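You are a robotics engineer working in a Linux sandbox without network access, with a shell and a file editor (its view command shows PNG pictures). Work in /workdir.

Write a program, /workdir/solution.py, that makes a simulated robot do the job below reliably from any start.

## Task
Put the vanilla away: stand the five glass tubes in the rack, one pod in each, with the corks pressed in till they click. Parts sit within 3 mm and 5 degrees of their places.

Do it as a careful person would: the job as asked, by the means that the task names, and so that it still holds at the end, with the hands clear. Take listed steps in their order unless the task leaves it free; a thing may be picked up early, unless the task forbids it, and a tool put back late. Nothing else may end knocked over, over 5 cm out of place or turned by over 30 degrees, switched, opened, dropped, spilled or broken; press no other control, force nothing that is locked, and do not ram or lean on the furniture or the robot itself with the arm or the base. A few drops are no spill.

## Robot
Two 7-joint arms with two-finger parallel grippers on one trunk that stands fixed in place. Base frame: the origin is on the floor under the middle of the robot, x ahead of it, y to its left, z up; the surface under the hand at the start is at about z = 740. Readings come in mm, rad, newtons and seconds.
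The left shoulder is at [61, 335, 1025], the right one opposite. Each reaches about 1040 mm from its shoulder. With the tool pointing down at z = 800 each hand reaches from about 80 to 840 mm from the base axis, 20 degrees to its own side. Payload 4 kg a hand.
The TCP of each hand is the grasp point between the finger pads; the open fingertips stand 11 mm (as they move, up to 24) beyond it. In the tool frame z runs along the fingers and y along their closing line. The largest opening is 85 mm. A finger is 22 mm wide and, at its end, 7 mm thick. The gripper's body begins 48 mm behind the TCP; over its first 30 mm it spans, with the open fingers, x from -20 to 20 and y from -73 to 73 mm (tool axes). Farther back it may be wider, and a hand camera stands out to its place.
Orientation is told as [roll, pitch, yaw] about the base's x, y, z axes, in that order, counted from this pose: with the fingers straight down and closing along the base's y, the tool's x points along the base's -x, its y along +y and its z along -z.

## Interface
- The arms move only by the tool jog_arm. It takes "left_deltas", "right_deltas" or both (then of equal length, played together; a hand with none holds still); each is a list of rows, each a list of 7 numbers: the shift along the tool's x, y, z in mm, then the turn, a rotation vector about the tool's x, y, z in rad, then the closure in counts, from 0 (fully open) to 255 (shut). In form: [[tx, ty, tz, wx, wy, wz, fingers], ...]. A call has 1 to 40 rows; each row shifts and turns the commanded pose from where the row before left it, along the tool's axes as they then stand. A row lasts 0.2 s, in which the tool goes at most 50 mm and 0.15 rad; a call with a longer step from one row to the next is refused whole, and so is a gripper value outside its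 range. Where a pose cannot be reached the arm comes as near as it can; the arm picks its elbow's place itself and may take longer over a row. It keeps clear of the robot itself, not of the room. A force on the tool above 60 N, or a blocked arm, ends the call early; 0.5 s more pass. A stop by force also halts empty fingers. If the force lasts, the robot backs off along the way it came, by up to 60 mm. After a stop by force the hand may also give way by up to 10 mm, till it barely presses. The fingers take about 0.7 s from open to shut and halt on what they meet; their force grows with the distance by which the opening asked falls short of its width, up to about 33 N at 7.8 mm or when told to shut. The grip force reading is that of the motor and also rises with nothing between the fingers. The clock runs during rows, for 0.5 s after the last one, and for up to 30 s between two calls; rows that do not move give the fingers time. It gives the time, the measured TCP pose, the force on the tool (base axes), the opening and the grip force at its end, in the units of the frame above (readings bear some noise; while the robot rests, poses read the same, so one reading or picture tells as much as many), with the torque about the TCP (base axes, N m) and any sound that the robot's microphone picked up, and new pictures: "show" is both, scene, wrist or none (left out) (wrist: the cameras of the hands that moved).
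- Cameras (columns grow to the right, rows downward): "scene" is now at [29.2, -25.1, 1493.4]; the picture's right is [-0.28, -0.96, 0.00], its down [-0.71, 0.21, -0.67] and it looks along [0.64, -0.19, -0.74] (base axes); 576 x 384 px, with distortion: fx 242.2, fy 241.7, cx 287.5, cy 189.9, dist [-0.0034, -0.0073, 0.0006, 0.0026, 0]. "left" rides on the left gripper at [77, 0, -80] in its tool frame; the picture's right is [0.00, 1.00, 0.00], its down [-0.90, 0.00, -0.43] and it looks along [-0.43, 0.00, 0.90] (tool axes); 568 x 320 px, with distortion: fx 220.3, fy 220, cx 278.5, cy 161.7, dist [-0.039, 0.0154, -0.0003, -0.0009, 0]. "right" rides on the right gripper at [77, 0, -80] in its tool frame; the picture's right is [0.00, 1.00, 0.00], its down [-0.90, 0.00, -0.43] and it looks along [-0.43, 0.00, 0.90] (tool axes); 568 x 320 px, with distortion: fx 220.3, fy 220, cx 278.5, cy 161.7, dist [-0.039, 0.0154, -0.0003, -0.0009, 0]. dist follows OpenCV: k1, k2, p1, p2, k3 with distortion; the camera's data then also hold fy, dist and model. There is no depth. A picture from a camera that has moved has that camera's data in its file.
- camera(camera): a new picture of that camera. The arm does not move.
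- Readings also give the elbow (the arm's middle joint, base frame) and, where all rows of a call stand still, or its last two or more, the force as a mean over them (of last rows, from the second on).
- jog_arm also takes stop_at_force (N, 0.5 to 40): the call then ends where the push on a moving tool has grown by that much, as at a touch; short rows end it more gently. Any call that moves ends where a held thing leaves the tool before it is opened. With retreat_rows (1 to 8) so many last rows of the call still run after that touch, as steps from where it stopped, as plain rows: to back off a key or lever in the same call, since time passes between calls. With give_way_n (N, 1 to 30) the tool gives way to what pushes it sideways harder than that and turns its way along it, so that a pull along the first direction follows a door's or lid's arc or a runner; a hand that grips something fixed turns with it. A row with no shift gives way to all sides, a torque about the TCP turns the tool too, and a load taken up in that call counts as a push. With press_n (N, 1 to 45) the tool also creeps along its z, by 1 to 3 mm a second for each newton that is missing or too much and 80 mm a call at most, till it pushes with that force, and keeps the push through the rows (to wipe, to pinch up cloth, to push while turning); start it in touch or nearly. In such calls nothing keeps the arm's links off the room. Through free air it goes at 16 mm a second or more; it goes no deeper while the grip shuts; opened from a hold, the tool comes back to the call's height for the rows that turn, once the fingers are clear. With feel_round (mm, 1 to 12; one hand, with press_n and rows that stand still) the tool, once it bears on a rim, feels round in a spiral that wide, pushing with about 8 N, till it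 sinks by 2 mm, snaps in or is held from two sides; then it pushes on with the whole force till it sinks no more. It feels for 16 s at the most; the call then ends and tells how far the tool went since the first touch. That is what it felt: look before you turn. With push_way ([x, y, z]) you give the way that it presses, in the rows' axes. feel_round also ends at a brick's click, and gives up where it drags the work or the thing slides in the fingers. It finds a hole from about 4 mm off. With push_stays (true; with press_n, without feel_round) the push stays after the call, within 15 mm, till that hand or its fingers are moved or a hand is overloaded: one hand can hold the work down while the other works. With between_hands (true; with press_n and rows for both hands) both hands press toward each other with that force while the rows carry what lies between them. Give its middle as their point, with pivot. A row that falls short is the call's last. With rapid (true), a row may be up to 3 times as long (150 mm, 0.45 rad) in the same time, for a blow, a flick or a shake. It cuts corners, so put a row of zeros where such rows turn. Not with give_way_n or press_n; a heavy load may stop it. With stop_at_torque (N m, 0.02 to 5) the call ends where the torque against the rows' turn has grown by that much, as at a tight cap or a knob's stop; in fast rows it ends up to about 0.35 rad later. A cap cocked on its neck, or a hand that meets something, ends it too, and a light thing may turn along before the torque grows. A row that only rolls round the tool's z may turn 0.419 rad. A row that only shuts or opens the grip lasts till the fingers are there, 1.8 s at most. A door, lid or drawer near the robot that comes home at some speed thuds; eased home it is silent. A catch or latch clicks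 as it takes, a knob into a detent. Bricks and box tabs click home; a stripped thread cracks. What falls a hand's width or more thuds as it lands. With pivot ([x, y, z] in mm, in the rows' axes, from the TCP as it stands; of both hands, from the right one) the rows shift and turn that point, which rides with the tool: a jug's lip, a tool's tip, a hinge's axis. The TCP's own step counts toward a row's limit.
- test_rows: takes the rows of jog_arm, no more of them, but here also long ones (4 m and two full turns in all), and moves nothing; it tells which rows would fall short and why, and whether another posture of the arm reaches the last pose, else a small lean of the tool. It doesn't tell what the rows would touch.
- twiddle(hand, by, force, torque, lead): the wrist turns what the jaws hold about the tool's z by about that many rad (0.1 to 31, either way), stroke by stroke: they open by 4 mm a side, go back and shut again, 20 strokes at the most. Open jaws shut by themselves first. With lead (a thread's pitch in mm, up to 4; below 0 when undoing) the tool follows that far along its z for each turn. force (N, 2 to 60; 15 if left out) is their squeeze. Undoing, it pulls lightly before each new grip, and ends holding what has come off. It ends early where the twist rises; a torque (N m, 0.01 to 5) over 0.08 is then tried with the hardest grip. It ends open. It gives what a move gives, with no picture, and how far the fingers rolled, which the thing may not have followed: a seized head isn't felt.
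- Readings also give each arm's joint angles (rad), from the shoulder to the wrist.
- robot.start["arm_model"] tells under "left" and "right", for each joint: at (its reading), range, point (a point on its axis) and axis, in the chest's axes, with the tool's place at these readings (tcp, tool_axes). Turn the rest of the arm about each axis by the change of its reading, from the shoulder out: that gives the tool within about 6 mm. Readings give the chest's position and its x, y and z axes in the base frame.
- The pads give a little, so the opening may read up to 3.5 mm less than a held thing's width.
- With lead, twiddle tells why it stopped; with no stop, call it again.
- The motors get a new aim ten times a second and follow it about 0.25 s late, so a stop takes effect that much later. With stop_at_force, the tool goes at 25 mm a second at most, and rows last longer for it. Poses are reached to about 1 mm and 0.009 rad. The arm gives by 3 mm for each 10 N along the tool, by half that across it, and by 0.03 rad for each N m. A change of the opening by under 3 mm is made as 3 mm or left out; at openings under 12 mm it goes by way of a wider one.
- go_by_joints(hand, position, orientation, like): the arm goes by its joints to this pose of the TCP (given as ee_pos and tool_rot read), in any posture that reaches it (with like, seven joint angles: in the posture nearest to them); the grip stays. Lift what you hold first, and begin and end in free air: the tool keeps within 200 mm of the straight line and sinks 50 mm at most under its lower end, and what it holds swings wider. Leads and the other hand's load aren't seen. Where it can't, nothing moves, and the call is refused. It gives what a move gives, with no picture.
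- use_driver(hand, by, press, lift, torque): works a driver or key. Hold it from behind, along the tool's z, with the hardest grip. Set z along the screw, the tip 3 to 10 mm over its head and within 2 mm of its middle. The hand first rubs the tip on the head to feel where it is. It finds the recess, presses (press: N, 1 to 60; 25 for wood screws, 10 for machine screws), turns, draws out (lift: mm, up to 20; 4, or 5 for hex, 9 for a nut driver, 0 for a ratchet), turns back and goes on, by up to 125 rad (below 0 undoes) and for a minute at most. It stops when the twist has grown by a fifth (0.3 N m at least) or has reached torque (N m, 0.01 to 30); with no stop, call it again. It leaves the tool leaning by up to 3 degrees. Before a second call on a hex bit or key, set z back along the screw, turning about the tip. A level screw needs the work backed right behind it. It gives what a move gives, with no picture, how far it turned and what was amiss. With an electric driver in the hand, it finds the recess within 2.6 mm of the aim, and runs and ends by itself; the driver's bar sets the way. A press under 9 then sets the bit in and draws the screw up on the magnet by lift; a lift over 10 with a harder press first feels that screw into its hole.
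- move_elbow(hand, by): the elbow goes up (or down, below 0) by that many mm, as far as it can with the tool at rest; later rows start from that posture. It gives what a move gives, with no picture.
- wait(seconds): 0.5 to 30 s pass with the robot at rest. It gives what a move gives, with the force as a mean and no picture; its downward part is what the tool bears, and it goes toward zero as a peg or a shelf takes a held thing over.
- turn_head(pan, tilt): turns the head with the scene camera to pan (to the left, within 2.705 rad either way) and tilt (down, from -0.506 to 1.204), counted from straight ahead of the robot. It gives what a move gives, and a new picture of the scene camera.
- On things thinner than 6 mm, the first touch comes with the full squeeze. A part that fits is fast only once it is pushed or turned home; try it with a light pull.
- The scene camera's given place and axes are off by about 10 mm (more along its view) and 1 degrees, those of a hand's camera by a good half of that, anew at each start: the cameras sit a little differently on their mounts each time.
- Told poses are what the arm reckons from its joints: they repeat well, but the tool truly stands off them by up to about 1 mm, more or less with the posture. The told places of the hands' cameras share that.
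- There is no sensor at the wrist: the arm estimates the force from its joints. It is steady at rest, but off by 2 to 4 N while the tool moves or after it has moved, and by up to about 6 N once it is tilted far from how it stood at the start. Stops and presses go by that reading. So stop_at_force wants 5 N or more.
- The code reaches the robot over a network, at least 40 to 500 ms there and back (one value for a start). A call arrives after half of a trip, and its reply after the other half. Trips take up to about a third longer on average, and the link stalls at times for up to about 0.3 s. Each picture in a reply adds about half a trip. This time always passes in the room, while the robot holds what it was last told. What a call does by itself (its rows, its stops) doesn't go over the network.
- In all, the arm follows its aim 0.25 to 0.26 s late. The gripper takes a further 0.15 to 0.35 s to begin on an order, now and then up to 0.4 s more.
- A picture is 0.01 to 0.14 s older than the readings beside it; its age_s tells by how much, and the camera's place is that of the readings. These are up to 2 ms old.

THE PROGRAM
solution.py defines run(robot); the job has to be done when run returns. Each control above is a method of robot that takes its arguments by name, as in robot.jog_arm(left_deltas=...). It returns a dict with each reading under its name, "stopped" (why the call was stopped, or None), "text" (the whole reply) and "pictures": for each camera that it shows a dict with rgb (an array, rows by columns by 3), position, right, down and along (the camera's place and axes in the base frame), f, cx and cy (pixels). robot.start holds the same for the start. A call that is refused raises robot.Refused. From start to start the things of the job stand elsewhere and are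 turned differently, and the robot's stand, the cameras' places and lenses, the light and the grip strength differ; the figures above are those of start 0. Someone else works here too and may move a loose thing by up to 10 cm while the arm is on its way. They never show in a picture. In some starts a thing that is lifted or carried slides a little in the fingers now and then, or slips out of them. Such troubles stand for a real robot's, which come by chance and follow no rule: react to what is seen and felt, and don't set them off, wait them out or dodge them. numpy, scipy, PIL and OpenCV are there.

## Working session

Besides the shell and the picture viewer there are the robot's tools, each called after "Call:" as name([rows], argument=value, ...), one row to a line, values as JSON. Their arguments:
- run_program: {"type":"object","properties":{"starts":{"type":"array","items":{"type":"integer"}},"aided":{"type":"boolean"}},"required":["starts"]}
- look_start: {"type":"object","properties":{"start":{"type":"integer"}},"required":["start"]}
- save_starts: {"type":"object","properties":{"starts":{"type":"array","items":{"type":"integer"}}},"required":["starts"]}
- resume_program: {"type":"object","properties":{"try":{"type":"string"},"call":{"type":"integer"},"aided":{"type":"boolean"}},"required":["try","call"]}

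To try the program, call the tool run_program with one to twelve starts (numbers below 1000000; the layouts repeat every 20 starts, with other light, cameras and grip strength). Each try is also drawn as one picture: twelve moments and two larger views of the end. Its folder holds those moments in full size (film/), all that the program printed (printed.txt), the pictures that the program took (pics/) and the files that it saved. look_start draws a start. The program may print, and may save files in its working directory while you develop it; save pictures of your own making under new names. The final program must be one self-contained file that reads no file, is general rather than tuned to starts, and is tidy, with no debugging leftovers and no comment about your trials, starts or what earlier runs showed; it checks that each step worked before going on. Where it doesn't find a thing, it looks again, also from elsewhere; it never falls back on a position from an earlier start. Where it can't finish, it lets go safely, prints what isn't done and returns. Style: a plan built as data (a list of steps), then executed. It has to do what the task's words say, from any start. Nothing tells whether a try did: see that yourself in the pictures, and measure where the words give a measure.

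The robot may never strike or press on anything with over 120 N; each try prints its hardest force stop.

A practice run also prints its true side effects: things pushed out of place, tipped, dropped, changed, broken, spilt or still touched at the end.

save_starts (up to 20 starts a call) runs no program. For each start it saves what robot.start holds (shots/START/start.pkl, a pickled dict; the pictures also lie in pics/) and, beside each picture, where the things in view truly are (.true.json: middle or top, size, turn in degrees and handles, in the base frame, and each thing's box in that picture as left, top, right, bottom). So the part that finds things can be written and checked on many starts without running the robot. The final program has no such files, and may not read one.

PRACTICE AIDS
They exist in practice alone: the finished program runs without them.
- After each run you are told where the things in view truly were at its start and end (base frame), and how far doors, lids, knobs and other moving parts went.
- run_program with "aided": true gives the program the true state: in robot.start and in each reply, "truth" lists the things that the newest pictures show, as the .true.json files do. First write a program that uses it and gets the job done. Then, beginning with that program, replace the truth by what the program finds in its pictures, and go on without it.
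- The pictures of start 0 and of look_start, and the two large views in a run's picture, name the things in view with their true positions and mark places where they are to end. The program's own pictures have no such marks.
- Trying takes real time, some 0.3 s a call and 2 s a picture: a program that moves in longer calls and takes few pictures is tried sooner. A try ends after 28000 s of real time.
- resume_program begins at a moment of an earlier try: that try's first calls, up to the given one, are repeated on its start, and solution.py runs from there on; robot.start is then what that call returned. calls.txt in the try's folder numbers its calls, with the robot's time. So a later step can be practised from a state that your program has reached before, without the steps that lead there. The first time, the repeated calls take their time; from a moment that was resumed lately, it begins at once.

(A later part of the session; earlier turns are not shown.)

```bash
cd /workdir && cat src/d_view.py src/e_find.py src/f_scene.py
```

```text
# ---------------------------------------------------------------- pictures and edges

OPPONENT = np.array([[1, 1, 1], [4, -4, 0], [0, 4, -4]], np.float32) / 3
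CAMERA_PLACE = np.array([77.0, 0.0, -80.3])
CAMERA_AXES = np.array([[0, 1, 0], [-0.9025, 0, -0.4307], [-0.4307, 0, 0.9025]]).T


def faint(brightness):
    """The slope in grey levels per pixel at which an edge counts half."""
    return 1.2 + 0.02 * brightness


def edginess(colour):
    """Each pixel's edge direction as a vector at twice the angle, of length 0 (flat) to 1 (clear edge)."""
    gx, gy = (cv2.Sobel(colour, cv2.CV_32F, *order, scale=1 / 8) for order in ((1, 0), (0, 1)))
    xx, xy, yy = (cv2.GaussianBlur(np.einsum("ijk,ijk->ij", a, b), (0, 0), 0.6)
                  for a, b in ((gx, gx), (gx, gy), (gy, gy)))
    slope = np.sqrt(xx + yy) + 1e-3
    crest = np.maximum(slope - cv2.GaussianBlur(slope, (0, 0), 2.0), 0)
    strength = crest / (crest + 0.25 * faint(colour[..., 0]) + 0.05 * slope)
    return np.dstack([xx - yy, 2 * xy]) * (strength / slope ** 2)[..., None]


def doubled(normals):
    return np.stack([normals[..., 0] ** 2 - normals[..., 1] ** 2, 2 * normals[..., 0] * normals[..., 1]], -1)


def lookup(image, pixels):
    """The image's values at any array of pixels."""
    flat = pixels.reshape(-1, 2).astype(np.float32)
    rows = np.resize(flat, (len(flat) // 256 + 1, 256, 2))
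    values = cv2.remap(image, rows, None, cv2.INTER_LINEAR)
    return values.reshape(-1, *image.shape[2:])[:len(flat)].reshape(*pixels.shape[:-1], *image.shape[2:])


class View:
    """A hand camera's picture, freed of distortion, with the tool's pose and opening at the time."""

    def __init__(self, picture, side, pose, opening, mount):
        self.K = np.array([[picture["f"], 0, picture["cx"]], [0, picture["fy"], picture["cy"]], [0, 0, 1]])
        self.size = picture["rgb"].shape[1::-1]
        maps = cv2.initUndistortRectifyMap(self.K, np.array(picture["dist"]), None, self.K, self.size, cv2.CV_32FC1)
        self.rgb = cv2.remap(picture["rgb"], *maps, cv2.INTER_CUBIC).astype(np.float32)
        self.colour = cv2.GaussianBlur(self.rgb @ OPPONENT.T, (0, 0), 0.7)
        self.sharp = edginess(self.colour)
        self.soft = cv2.GaussianBlur(self.sharp, (0, 0), 1.0)
        self.side, self.pose, self.opening = side, pose, opening
        self.remount(mount)

    def remount(self, mount):
        """Set the camera off its nominal place by a shift (mm) and a turn (degrees) in its own axes."""
        p, R = self.pose
        self.eye = p + R @ (CAMERA_PLACE + CAMERA_AXES @ mount[:3])
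        self.axes = R @ CAMERA_AXES @ spin(np.radians(mount[3:]))
        self.__dict__.pop("free", None)

    def project(self, points):
        local = (points - self.eye) @ (self.axes @ self.K.T)
        return local[..., :2] / np.maximum(local[..., 2:], 1.0)

    def trace(self, edges):
        """Pixels and unit normals of edge points."""
        pixels = self.project(edges[..., 0, :])
        way = unit(self.project(edges[..., 0, :] + 0.1 * edges[..., 1, :]) - pixels)
        return pixels, way[..., ::-1] * [1, -1]

    @cached_property
    def free(self):
        """1 where the picture shows the room, 0 at its border and on the hand's own fingers."""
        mask = np.zeros(self.size[::-1], np.float32)
        mask[4:-4, 4:-4] = 1
        (p, R), w = self.pose, self.opening / 2
        tip = FINGERTIP + 1 - 12 * (self.opening / FULL_OPENING) ** 3
        pad = list(product((-12, 12), (w, w + 8), (tip, tip - 40)))
        knuckle = list(product((-15, 15), (w + 3, w + 18), (tip - 22, tip - 60)))
        link = list(product((-15, 15), (w + 3, w + 33), (tip - 46,))) + list(product((-19, 19), (8, 75), (-70,)))
        for corners, sign in product((pad, knuckle, link), (1, -1)):
            pixels = self.project(p + np.multiply(corners, [1, sign, 1]) @ R.T)
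            cv2.fillConvexPoly(mask, cv2.convexHull(np.round(pixels).astype(np.int32)), 0)
        return mask

    @cached_property
    def tint(self):
        """The colours as logarithms against the table's, which is the brightest large patch of a warm colour."""
        logs = np.log(np.maximum(self.rgb, 0) + 6)
        warm = logs[(logs[..., 0] - logs[..., 2] > 0.25) & (self.free > 0)]
        logs -= np.median(warm[warm.sum(1) >= np.median(warm.sum(1))], 0) if len(warm) else logs.mean((0, 1))
        for c in (1, 0):  # where bright wood has run out of range in green or red, the next colour stands in
            clipped = (self.rgb[..., c] > 245) & (self.rgb[..., 2] < 215)
            logs[clipped, c] = logs[clipped, c:c + 2].max(1)
        return logs

    def sees(self, points, solids=()):
        """Which points lie in the picture with neither the fingers nor the solids in front of them."""
        seen = lookup(self.free, self.project(points)) > 0.5
        steps = np.r_[0.002, 0.005, np.linspace(0.1, 0.97, 40) ** 2]
        rays = points[seen, None] + (self.eye - points[seen])[:, None] * steps[:, None]
        for solid in solids:
            clear = solid.gap(rays).min(-1) > -0.2
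            seen[seen], rays = clear, rays[clear]
        return seen

    def support(self, edges):
        """How well the picture bears out each edge point, from -1 to 1."""
        pixels, normals = self.trace(edges)
        return (lookup(self.sharp, pixels) * doubled(normals)).sum(-1)

    def nearest_edges(self, pixels, normals, reach):
        """For each point, the offset along its normal to the likeliest edge, and a weight for it."""
        offsets = np.arange(-math.ceil(2 * reach) - 1, math.ceil(2 * reach) + 1.1, 0.5)
        line = pixels[:, None] + offsets[:, None] * normals[:, None]
        aside = normals[:, None, ::-1] * [1, -1]
        profile = sum(lookup(self.colour, line + s * aside) for s in (-1.5, 0, 1.5)) / 3
        slope = np.linalg.norm(np.gradient(profile, 0.5, axis=1), axis=-1)
        before, here, after = slope[:, :-2], slope[:, 1:-1], slope[:, 2:]
        peak = (here > before) & (here >= after)
        place = offsets[1:-1] + 0.25 * (after - before) / np.maximum(2 * here - before - after, 1e-6) * peak
        weight = peak * here ** 2 / (here ** 2 + (2 * faint(profile[:, 1:-1, 0])) ** 2)
        weight *= np.exp(-0.5 * (place / reach) ** 2)
        best = np.arange(len(pixels)), weight.argmax(1)
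        return place[best], weight[best]


def align(views, edges_for, spread, reaches=(2, 2, 1.2, 1.2, 0.8, 0.8)):
    """The parameters for which the edges, one array for each view, lie best on the pictures' edges.

    They start at zero and are held near it according to `spread`.
    """
    def traced(x):
        return [view.trace(edges) for view, edges in zip(views, edges_for(x))]

    x, stiffness = np.zeros(len(spread)), np.diag(1 / np.square(spread, dtype=float))
    for reach in reaches:
        nudged = [np.vstack([pixels for pixels, _ in traced(x + 0.01 * step)]) for step in np.eye(len(x))]
        now = traced(x)
        pixels, normals = (np.vstack(part) for part in zip(*now))
        offset, weight = np.hstack([view.nearest_edges(*trace, reach) for view, trace in zip(views, now)])
        J = np.column_stack([((moved - pixels) * normals).sum(1) / 0.01 for moved in nudged])
        base = weight
        for _ in range(4):
            step = np.linalg.solve(J.T * weight @ J + stiffness, J.T * weight @ offset - stiffness @ x)
            weight = base / (1 + ((J @ step - offset) / (0.6 * reach)) ** 2)
        x = x + step
    edges_for(x)
    return x


# ---------------------------------------------------------------- finding things

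MAP_CORNER, MAP_CELLS, MAP_PITCH = np.array([280.0, -760.0]), (360, 760), 2.0
MARKS = {"tube": ((38, 41, 44, 47), (-7, -3, 0, 3, 7)), "pod": (tuple(range(-56, 57, 4)), (0,)),
         "cork": ((-6, 0, 6), (-7, 0, 7))}


def steepness(eye, points):
    """How much a look from the eye counts for these points: most from straight above and from near."""
    offset = eye - points
    distance = np.linalg.norm(offset, axis=-1)
    return np.maximum(offset[..., 2] / distance - 0.5, 0) ** 2 * 1200 / distance


def map_cells(z):
    x, y = np.meshgrid(*(MAP_CORNER[i] + MAP_PITCH * np.arange(MAP_CELLS[i]) for i in range(2)))
    return np.dstack([x, y, np.full_like(x, z)]).astype(np.float32)


def top_map(views, z):
    """The views laid together at height z: their edges, and their colours as logarithms against the table's."""
    cells, total, weights = map_cells(z), 0.0, 0.002
    for view in views:
        pixels = view.project(cells).astype(np.float32)
        colour, tint, free = (cv2.remap(image, pixels, None, cv2.INTER_LINEAR)
                              for image in (view.colour, view.tint, view.free))
        weight = (cv2.erode(free, np.ones((3, 3))) * steepness(view.eye, cells))[..., None].astype(np.float32)
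        total, weights = total + weight * np.dstack([edginess(colour), tint]), weights + weight
    return np.split(cv2.GaussianBlur(total / weights, (0, 0), 0.6), [2], axis=-1)


def likeness(kind, tint):
    """From 0 to 1, how much each cell looks like a tube's label, a pod, a cork, or the middle of the tray or board."""
    light, redness, blueness = tint.mean(-1), tint[..., 0] - tint[..., 1], tint[..., 2] - tint[..., 1]
    if kind in ("tray", "board"):
        cue = -light / 0.4 if kind == "tray" else (blueness - redness) / 0.5
        return np.clip(cv2.blur(cue, (81, 101)), 0.3, 1) ** 2
    if kind == "pod":
        return np.clip(cv2.morphologyEx(light, cv2.MORPH_BLACKHAT, np.ones((15, 15))) / 0.5, 0, 1)
    if kind == "tube":
        return np.clip(cv2.morphologyEx(tint[..., 2], cv2.MORPH_TOPHAT, np.ones((17, 17))) / 0.9, 0, 1)
    wooden = np.clip(2 - np.hypot(redness - 0.03, blueness / 2) / 0.08, 0, 1) * np.clip(4 * light + 3, 0, 1)
    rosy = tint[..., 0] + 2 * redness
    nearby = cv2.GaussianBlur(wooden * rosy, (0, 0), 25) / (cv2.GaussianBlur(wooden, (0, 0), 25) + 1e-3)
    disc = cv2.getStructuringElement(cv2.MORPH_ELLIPSE, (17, 17))
    standing_out = cv2.morphologyEx(nearby + wooden * (rosy - nearby), cv2.MORPH_TOPHAT, disc)
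    return wooden * np.clip(standing_out / 0.15, 0, 1)


def correlate(field, offsets, values):
    """For each cell, the mean product of the values and the field at these offsets from it."""
    cells = np.round(offsets[:, :2] / MAP_PITCH).astype(int)
    half = np.abs(cells).max(0)
    pattern = np.zeros((*(2 * half[::-1] + 1), field.shape[2]), np.float32)
    np.add.at(pattern, tuple((cells + half).T[::-1]), values / len(cells))
    return sum(cv2.filter2D(field[..., c], -1, pattern[..., c], borderType=cv2.BORDER_CONSTANT)
               for c in range(field.shape[2]))


def proposals(views, shapes, count, spacing, allowed=1.0):
    """The places where one of the shapes, each given at the origin, matches the views best, with their matches."""
    kind = shapes[0].kind
    maps = {z: top_map(views, z) for z in {round(shape.face()) for shape in shapes}}
    looks = {z: likeness(kind, tint)[..., None] for z, (_, tint) in maps.items() if kind in MARKS}
    best, which = np.zeros(MAP_CELLS[::-1]), np.zeros(MAP_CELLS[::-1], int)
    for i, shape in enumerate(shapes):
        z, edges = round(shape.face()), shape.edges(shape.centre + UP * 1e4)
        edges = edges[(np.abs(edges[:, 0, 2] - z) < 7) & (np.abs(edges[:, 1, 2]) < 0.8)]
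        match = allowed * correlate(maps[z][0], edges[:, 0], -doubled(unit(edges[:, 1, :2])))
        if looks:
            places, aside = MARKS[kind]
            marks = shape.along(np.array(places))[:, None] + np.outer(aside, shape.side)
            match *= correlate(looks[z], marks.reshape(-1, 3), np.ones((1, 1)))
        which[match > best], best = i, np.maximum(best, match)
    found = []
    for _ in range(count):
        row, column = np.unravel_index(best.argmax(), best.shape)
        place = MAP_CORNER + MAP_PITCH * np.array([column, row])
        found.append((float(best[row, column]), shapes[which[row, column]].shifted(np.r_[place, 0, 0, 0, 0])))
        cv2.circle(best, (int(column), int(row)), round(spacing / MAP_PITCH), 0.0, -1)
    return found


def sightings(thing, views, solids=()):
    """The views that show enough of the thing, each with a mask of the edge points in sight."""
    masks = [view.sees(thing.edges(view.eye)[:, 0], [thing, *solids]) for view in views]
    return [(view, mask) for view, mask in zip(views, masks) if mask.sum() >= 14]


def supports(thing, sights):
    return np.hstack([[]] + [view.support(thing.edges(view.eye)[mask]) for view, mask in sights])


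def nudge(thing, sights, offsets):
    """The thing, moved by the offset that brings its edges nearest to those in the pictures."""
    total = np.zeros(len(offsets))
    for view, mask in sights:
        edges = thing.edges(view.eye)[mask]
        field = lookup(view.soft, view.project(edges[:, 0] + offsets[:, None]))
        total += ((field * doubled(view.trace(edges)[1])).sum(-1) - 0.06).sum(-1)
    return total.max(), thing.shifted(np.r_[offsets[total.argmax()], 0, 0, 0])


def grid(*axes):
    """Offsets for (direction, reach, step) along each of the axes."""
    offsets = np.zeros((1, 3))
    for way, reach, step in axes:
        offsets = (offsets[:, None] + np.outer(np.arange(-reach, reach + 0.01, step), way)).reshape(-1, 3)
    return offsets


def fit(thing, sights, spread, basis=np.eye(6)):
    """The thing, aligned with the pictures' edges by the shifts and turns in `basis`."""
    def edges_for(x):
        moved = thing.shifted(x @ basis)
        return [moved.edges(view.eye)[mask] for view, mask in sights]

    return thing.shifted(align([view for view, _ in sights], edges_for, spread) @ basis) if sights else thing


def best_fit(rivals, views, solids, offsets, spread, basis=np.eye(6), favour=lambda thing: 0.0):
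    """The rival that the views bear out best once it is aligned with them, and its mean support."""
    nudged = [nudge(rival, sightings(rival, views, solids), offsets) for rival in rivals]
    results = []
    for _, thing in sorted(nudged, key=lambda entry: -entry[0] - favour(entry[1]))[:4]:
        thing = fit(thing, sightings(thing, views, solids), spread, basis)
        support = supports(thing, sightings(thing, views, solids))
        results.append(((support - 0.1).sum() + favour(thing), thing, float(support.sum() / (len(support) + 3))))
    return max(results, key=lambda entry: entry[0])[1:]


def is_dark(pod, views):
    """Whether a supposed pod is a dark stripe in the views; the board's rails have much the same outline."""
    line = pod.along(np.linspace(-45, 45, 19))
    stripes = line + np.multiply.outer([0, 9, -9], pod.side)[:, None]
    light = [lookup(view.tint, view.project(stripes[:, view.sees(line)])).mean(-1) for view in views]
    middle, *flanks = np.hstack([np.zeros((3, 1)), *light])
    return np.median(middle) < -0.42 and np.median(np.maximum(*flanks) - middle) > 0.18


def darkness(view, place):
    """How dark the darkest narrow stripe is that runs up the clear glass of a tube from this place."""
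    across, stripes = unit(np.cross(UP, view.eye - place)), []
    for lean in np.linspace(-0.08, 0.08, 5):
        window = place + UP * 12 + grid((UP + lean * across, 20, 2), (across, 16, 1))
        light = cv2.blur(lookup(view.tint, view.project(window)).mean(-1).reshape(21, -1), (3, 3))
        stripes.append(np.percentile(cv2.morphologyEx(light, cv2.MORPH_BLACKHAT, np.ones((1, 13))), 40, 0)[9:-9])
    return float(np.max(stripes))


def pad_edges(view):
    """The edges of the wide open finger pads, where they stood for this view."""
    lines = (((-11, 42.5, 5), (-11, 42.5, -24)), ((11, 43.85, 5), (11, 43.85, -25)), ((11, 48.95, 6), (11, 48.95, -25)),
             ((11, 44.5, 6.75), (11, 48, 6.75)), ((11, 44.5, -27.45), (11, 48, -27.45)),
             ((-8, 42.5, 10.05), (8, 42.5, 10.05)))
    p, R = view.pose
    edges = np.vstack([line_edge(*np.multiply(line, [1, sign, 1]), 1.2) for line in lines for sign in (1, -1)])
    return edges @ R.T + [p, np.zeros(3)]


def rough_mount(views):
    """The shift of a camera for which the pads lie best on the edges that all its views have in common."""
    view, field = views[0], np.mean([view.soft for view in views], 0)
    edges, shifts = pad_edges(view)[::2], grid((X, 21, 0.75), (Y, 21, 0.75), (UP, 26, 2))
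    pixels = view.project(edges[:, 0] - (shifts @ view.axes.T)[:, None])
    match = (lookup(field, pixels) * doubled(view.trace(edges)[1])).sum((1, 2))
    return np.r_[shifts[match.argmax()], 0, 0, 0]


def calibrate(views, rack, mount):
    """One camera's mount and the rack's place for which the rack and the pads lie right in all the views.

    Starts from rough values of both, and also gives the mean support of the rack or the pads, whichever is worse.
    """
    masks = [view.sees(rack.edges(view.eye)[:, 0], [rack]) for view in views]
    pads = [pad_edges(view) for view in views]

    def moved(x):
        return rack.shifted([x[6], x[7], 0, 0, 0, x[8]])

    def edges_for(x):
        for view in views:
            view.remount(mount + x[:6])
        return [np.vstack([moved(x).edges(view.eye)[mask], pad]) for view, mask, pad in zip(views, masks, pads)]

    def support(x):
        values = [np.split(view.support(edges), [mask.sum()]) for view, edges, mask in zip(views, edges_for(x), masks)]
        return min(np.hstack(group).mean() for group in zip(*values))

    spread, reaches = [3, 3, 3, 1, 1, 1, 10, 10, 3], (8, 6, 5, 4, 3, 3, 2, 2, 1.2, 1.2, 0.8, 0.8)
    x = max((align(views, edges_for, spread, reaches[first:]) for first in (0, 3, 5)), key=support)
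    return mount + x[:6], moved(x), support(x)


# ---------------------------------------------------------------- what is where

FLAT_SPREAD = [3, 3, 0.01, 0.01, 0.01, 2]
TRAYS = ("board", "tray")
# How a part rests, as (tilt from upright, height of its middle over the surface).
RESTS = {"tube": ((90, 16.5), (90, 12.0)),
         "pod": ((90, 14.5), (90, 2.5), (85, 8.0), (95, 8.0), (80, 14.0), (100, 14.0), (75, 20.0), (105, 20.0)),
         "cork": ((0, 13.5), (180, 13.5), (90, 13.3), (67, 13.1))}
ASKEW_RESTS = ((20, 6.5), (35, 7.0))  # a cork on the mouth of a tube
PLACED_HEIGHT = {"tube": 98.0, "pod": 89.0, "cork": 180.5}
# The least mean support for a thing to count as seen.
SEEN = {"rack": 0.2, "table": 0.1, "tray": 0.15, "board": 0.15, "card": 0.2, "tube": 0.25, "pod": 0.25, "cork": 0.14,
        "held": 0.28, "placed tube": 0.18, "placed cork": 0.25, "mount": 0.3}


class Scene:
    """The fixtures, the parts that lie about, and the (kind, hole) of those that are in place."""

    def __init__(self):
        self.fixtures, self.loose, self.placed, self.doubts = {}, [], set(), []

    @property
    def rack(self):
        return self.fixtures["rack"]

    def goal(self, kind, hole):
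        return Part.resting(kind, self.rack.hole(hole, PLACED_HEIGHT[kind]), self.rack.normal)

    def standing(self, but=None):
        """The tubes and corks in the rack, except those at one hole."""
        return [self.goal(kind, hole) for kind, hole in sorted(self.placed) if kind != "pod" and hole != but]

    def obstacles(self, but=None):
        return [*self.fixtures.values(), *self.loose, *self.standing(but)]

    def level(self, place):
        """The height of the surface under a place."""
        trays = [self.fixtures[kind] for kind in TRAYS if kind in self.fixtures]
        return BOARD if any(tray.gap(at_height(place, TABLE + 5)) < 4 for tray in trays) else TABLE

    def open_table(self, rim, kinds, margin):
        """Which cells of the map lie on the table within its rim, and off these fixtures by the margin."""
        allowed = self.fixtures["table"].gap(map_cells(TABLE - 50)) < -rim
        for kind in kinds:
            allowed &= self.fixtures[kind].gap(map_cells(TABLE + 5)) > margin
        return allowed

    def guesses(self, views, kind):
        """The likeliest places of a fixture."""
        allowed, heights = 1.0, (-10, 0, 10) if kind == "rack" else (0,)
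        turns = {"rack": range(-50, 51, 2), "table": range(-8, 9), "card": range(-25, 26)}.get(kind, range(-30, 31, 2))
        if kind == "card":
            allowed = (map_cells(TABLE) - self.rack.centre)[..., 0] > 100
        elif kind in TRAYS:
            allowed = self.open_table(45, ("rack", *TRAYS[:TRAYS.index(kind)]), 85)
            allowed = allowed * likeness(kind, top_map(views, BOARD)[1])
        shapes = [Fixture(kind, UP * (TABLE + z), normal) for normal in turns for z in heights]
        return [replace(guess, centre=at_height(guess.centre, TABLE))
                for _, guess in proposals(views, shapes, 3, 30, allowed)]

    def find_fixture(self, views, kind, strictness=1.0):
        rivals = self.guesses(views, kind) + ([self.fixtures[kind]] if kind in self.fixtures else [])
        found, support = best_fit(rivals, views, self.standing(), grid((X, 3, 1.5), (Y, 3, 1.5)), FLAT_SPREAD)
        if support < strictness * SEEN[kind]:
            raise Setback(f"the {kind} was not found")
        self.fixtures[kind] = found

    def find_parts(self, views, kind, count):
        """The `count` likeliest loose parts of a kind, the surest first."""
        table, allowed = self.fixtures["table"], self.open_table(8 if kind == "cork" else 30, ("rack", "card"), 3)
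        if kind == "cork":
            shapes = [Part.resting(kind, UP * (level + 13.5), 0, tilt) for level in (TABLE, BOARD) for tilt in (0, 180)]
            shapes += [Part.resting(kind, UP * (TABLE + 16), az, 80) for az in range(0, 360, 20)]
        else:
            shapes = [Part.resting(kind, UP * (TABLE + z), az, 90) for az in range(0, 360, 4) for z in (25, 9)]
        if kind == "pod":  # shadows along the fixtures' edges look much like pods
            edges = np.vstack([self.fixtures[name].edges(UP)[:, 0, :2] for name in ("rack", *TRAYS)])
            allowed &= np.isinf(KDTree(edges).query(map_cells(TABLE)[..., :2], distance_upper_bound=11)[0])
        found = []
        spacing = 24 if kind == "cork" else 35
        for match, rough in proposals(views, shapes, count + 5 + len(self.doubts), spacing, allowed):
            near = [view for view in views if view.sees(rough.centre[None], [self.rack])[0]]
            near = sorted(near, key=lambda view: -steepness(view.eye, rough.centre))[:3]
            part, support = self.identify(rough, near, 8, math.inf)
            doubts = sum(dist(place[:2], part.centre[:2]) < 15 for place in self.doubts)
            doubts += table.gap(at_height(rough.centre, TABLE - 50)) > -25  # the table's edge can mimic an outline
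            found.append((match * support / (1 + doubts), part))
        parts = []
        for score, part in sorted(found, key=lambda entry: -entry[0]):
            if score > 0 and all(dist(part.centre, other.centre) > 1.5 * RADIUS[kind] + 5 for other in parts):
                parts.append(part)
        return parts[:count]

    def take_stock(self, views, in_hand):
        for kind in ("rack", "table", *TRAYS, "card"):
            self.find_fixture(views, kind)
        self.loose = [part for part in self.loose if part.askew]
        known = in_hand + [kind for kind, _ in self.placed] + [part.kind for part in self.loose]
        for kind in RESTS:
            count = 5 - known.count(kind)
            self.loose += self.find_parts(views, kind, count) if count else []

    def identify(self, rough, views, reach, bias):
        """How a part rests within `reach` of its rough place, and its mean support.

        A cork that rests otherwise than thought has to fit better by `bias`, and a slanting pod by a little.
        """
        kind, way = rough.kind, heading(rough.az)
        level, solids = self.level(rough.centre), [self.rack, *self.standing()]
        if kind == "cork":
            level, rests = (TABLE + MOUTH, ASKEW_RESTS) if rough.askew else (level, RESTS[kind])
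            ways = [(az, *rest) for rest in rests for az in (range(0, 360, 20) if rest[0] % 180 else (0,))]
            offsets, spread = grid((X, reach, 1.5), (Y, reach, 1.5)), [3, 3, 1, 0.1, 0.1, 8]
        else:
            ways = [(rough.az + az + flip, *rest) for rest in RESTS[kind] for az in (-2.5, 0, 2.5) for flip in (0, 180)]
            offsets, spread = grid((way, 2 * reach, 2), (np.cross(UP, way), reach, 1.5)), [3, 3, 2, 0.5, 0.5, 3]

        def favour(rival):
            if kind == "pod":
                return -5.0 * (abs(rival.axis[2]) > 0.05)
            return -bias if kind == "cork" and angle(rival.axis, rough.axis) > 30 else 0.0

        rivals = [Part.resting(kind, at_height(rough.centre, level + height), az, tilt) for az, tilt, height in ways]
        rivals = [rival for rival in rivals if favour(rival) > -math.inf]
        found, support = best_fit(rivals, views, solids, offsets, spread, favour=favour)
        return found, support * (kind != "pod" or is_dark(found, views))

    def doubt(self, part, trouble):
        """Think less of what is seen at this part's place from now on. Gives the exception to raise."""
        self.doubts.append(part.centre)
        return Lost(f"the {part.kind} {trouble}")

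    def look_again(self, part, views):
        """A loose part as close views show it; the last of them has to bear it out, and the rack's place too."""
        self.check_rack(views[-1])
        found, support = self.identify(part, views, 9, 5 / len(views))
        if support < SEEN[part.kind]:
            self.loose.remove(part)
            raise self.doubt(part, "is not where it was seen")
        self.loose[self.loose.index(part)] = found
        self.check(found, views[-1])
        return found

    def check(self, part, view):
        """Make sure that a loose part still lies where it was found."""
        offsets = grid((X, 1.5, 0.75), (Y, 1.5, 0.75))
        if best_fit([part], [view], [self.rack], offsets, [1, 1, 0.3, 0.1, 0.1, 0.5])[1] < 0.75 * SEEN[part.kind]:
            raise self.doubt(part, "has been moved")

    def check_rack(self, view):
        """Make sure that the rack still stands where it was found, if the view shows enough of it."""
        if len(supports(self.rack, sightings(self.rack, [view], self.standing()))) >= 40:
            offsets = grid((X, 3, 1), (Y, 3, 1))
            if best_fit([self.rack], [view], self.standing(), offsets, FLAT_SPREAD)[1] < SEEN["rack"]:
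                raise Lost("the rack has been moved")

    def follow_rack(self, views, solids):
        """Keep up with the rack where it has been nudged."""
        offsets = grid((X, 4, 1), (Y, 4, 1))
        found, support = best_fit([self.rack], views, [*solids, *self.standing()], offsets, FLAT_SPREAD)
        if support < SEEN["rack"]:
            raise Lost("the rack is not where it was seen")
        self.fixtures["rack"] = self.rack.toward(found, 1.0 if dist(found.centre, self.rack.centre) > 3 else 0.5)

    def in_hand(self, held, pose, views, pivot):
        """How a held tube or pod sits in the fingers, where it may have slid or turned."""
        part, R = held.from_tool(*pose), pose[1]
        rivals = [part.pivoted(pivot, turn(R[:, 1], a)) for a in (-8, -4, 0, 4, 8)]
        offsets = grid((R[:, 0], 9, 1), (R[:, 2], 7, 1))
        spread = [3, 0.5, 3, 0.3, 3, 2 if held.kind == "pod" else 0.3]
        found, support = best_fit(rivals, views, [self.rack], offsets, spread, np.kron(np.eye(2), R.T))
        slid = np.linalg.norm((found.foot - part.foot) * [1, 1, held.kind != "pod"])
        return found.to_tool(*pose) if support > SEEN["held"] and slid > 3 else held

    def shows(self, view, kind, hole):
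        """Whether a view from nearby shows a part in its place."""
        goal = self.goal(kind, hole)
        if kind == "pod":
            return darkness(view, goal.centre) > 0.28
        if kind == "cork" and any(part.askew for part in self.loose):
            return False
        offsets = grid((X, 2, 1), (Y, 2, 1))
        return best_fit([goal], [view], [self.rack], offsets, [2, 2, 2, 1, 1, 0.1])[1] > SEEN[f"placed {kind}"]
```

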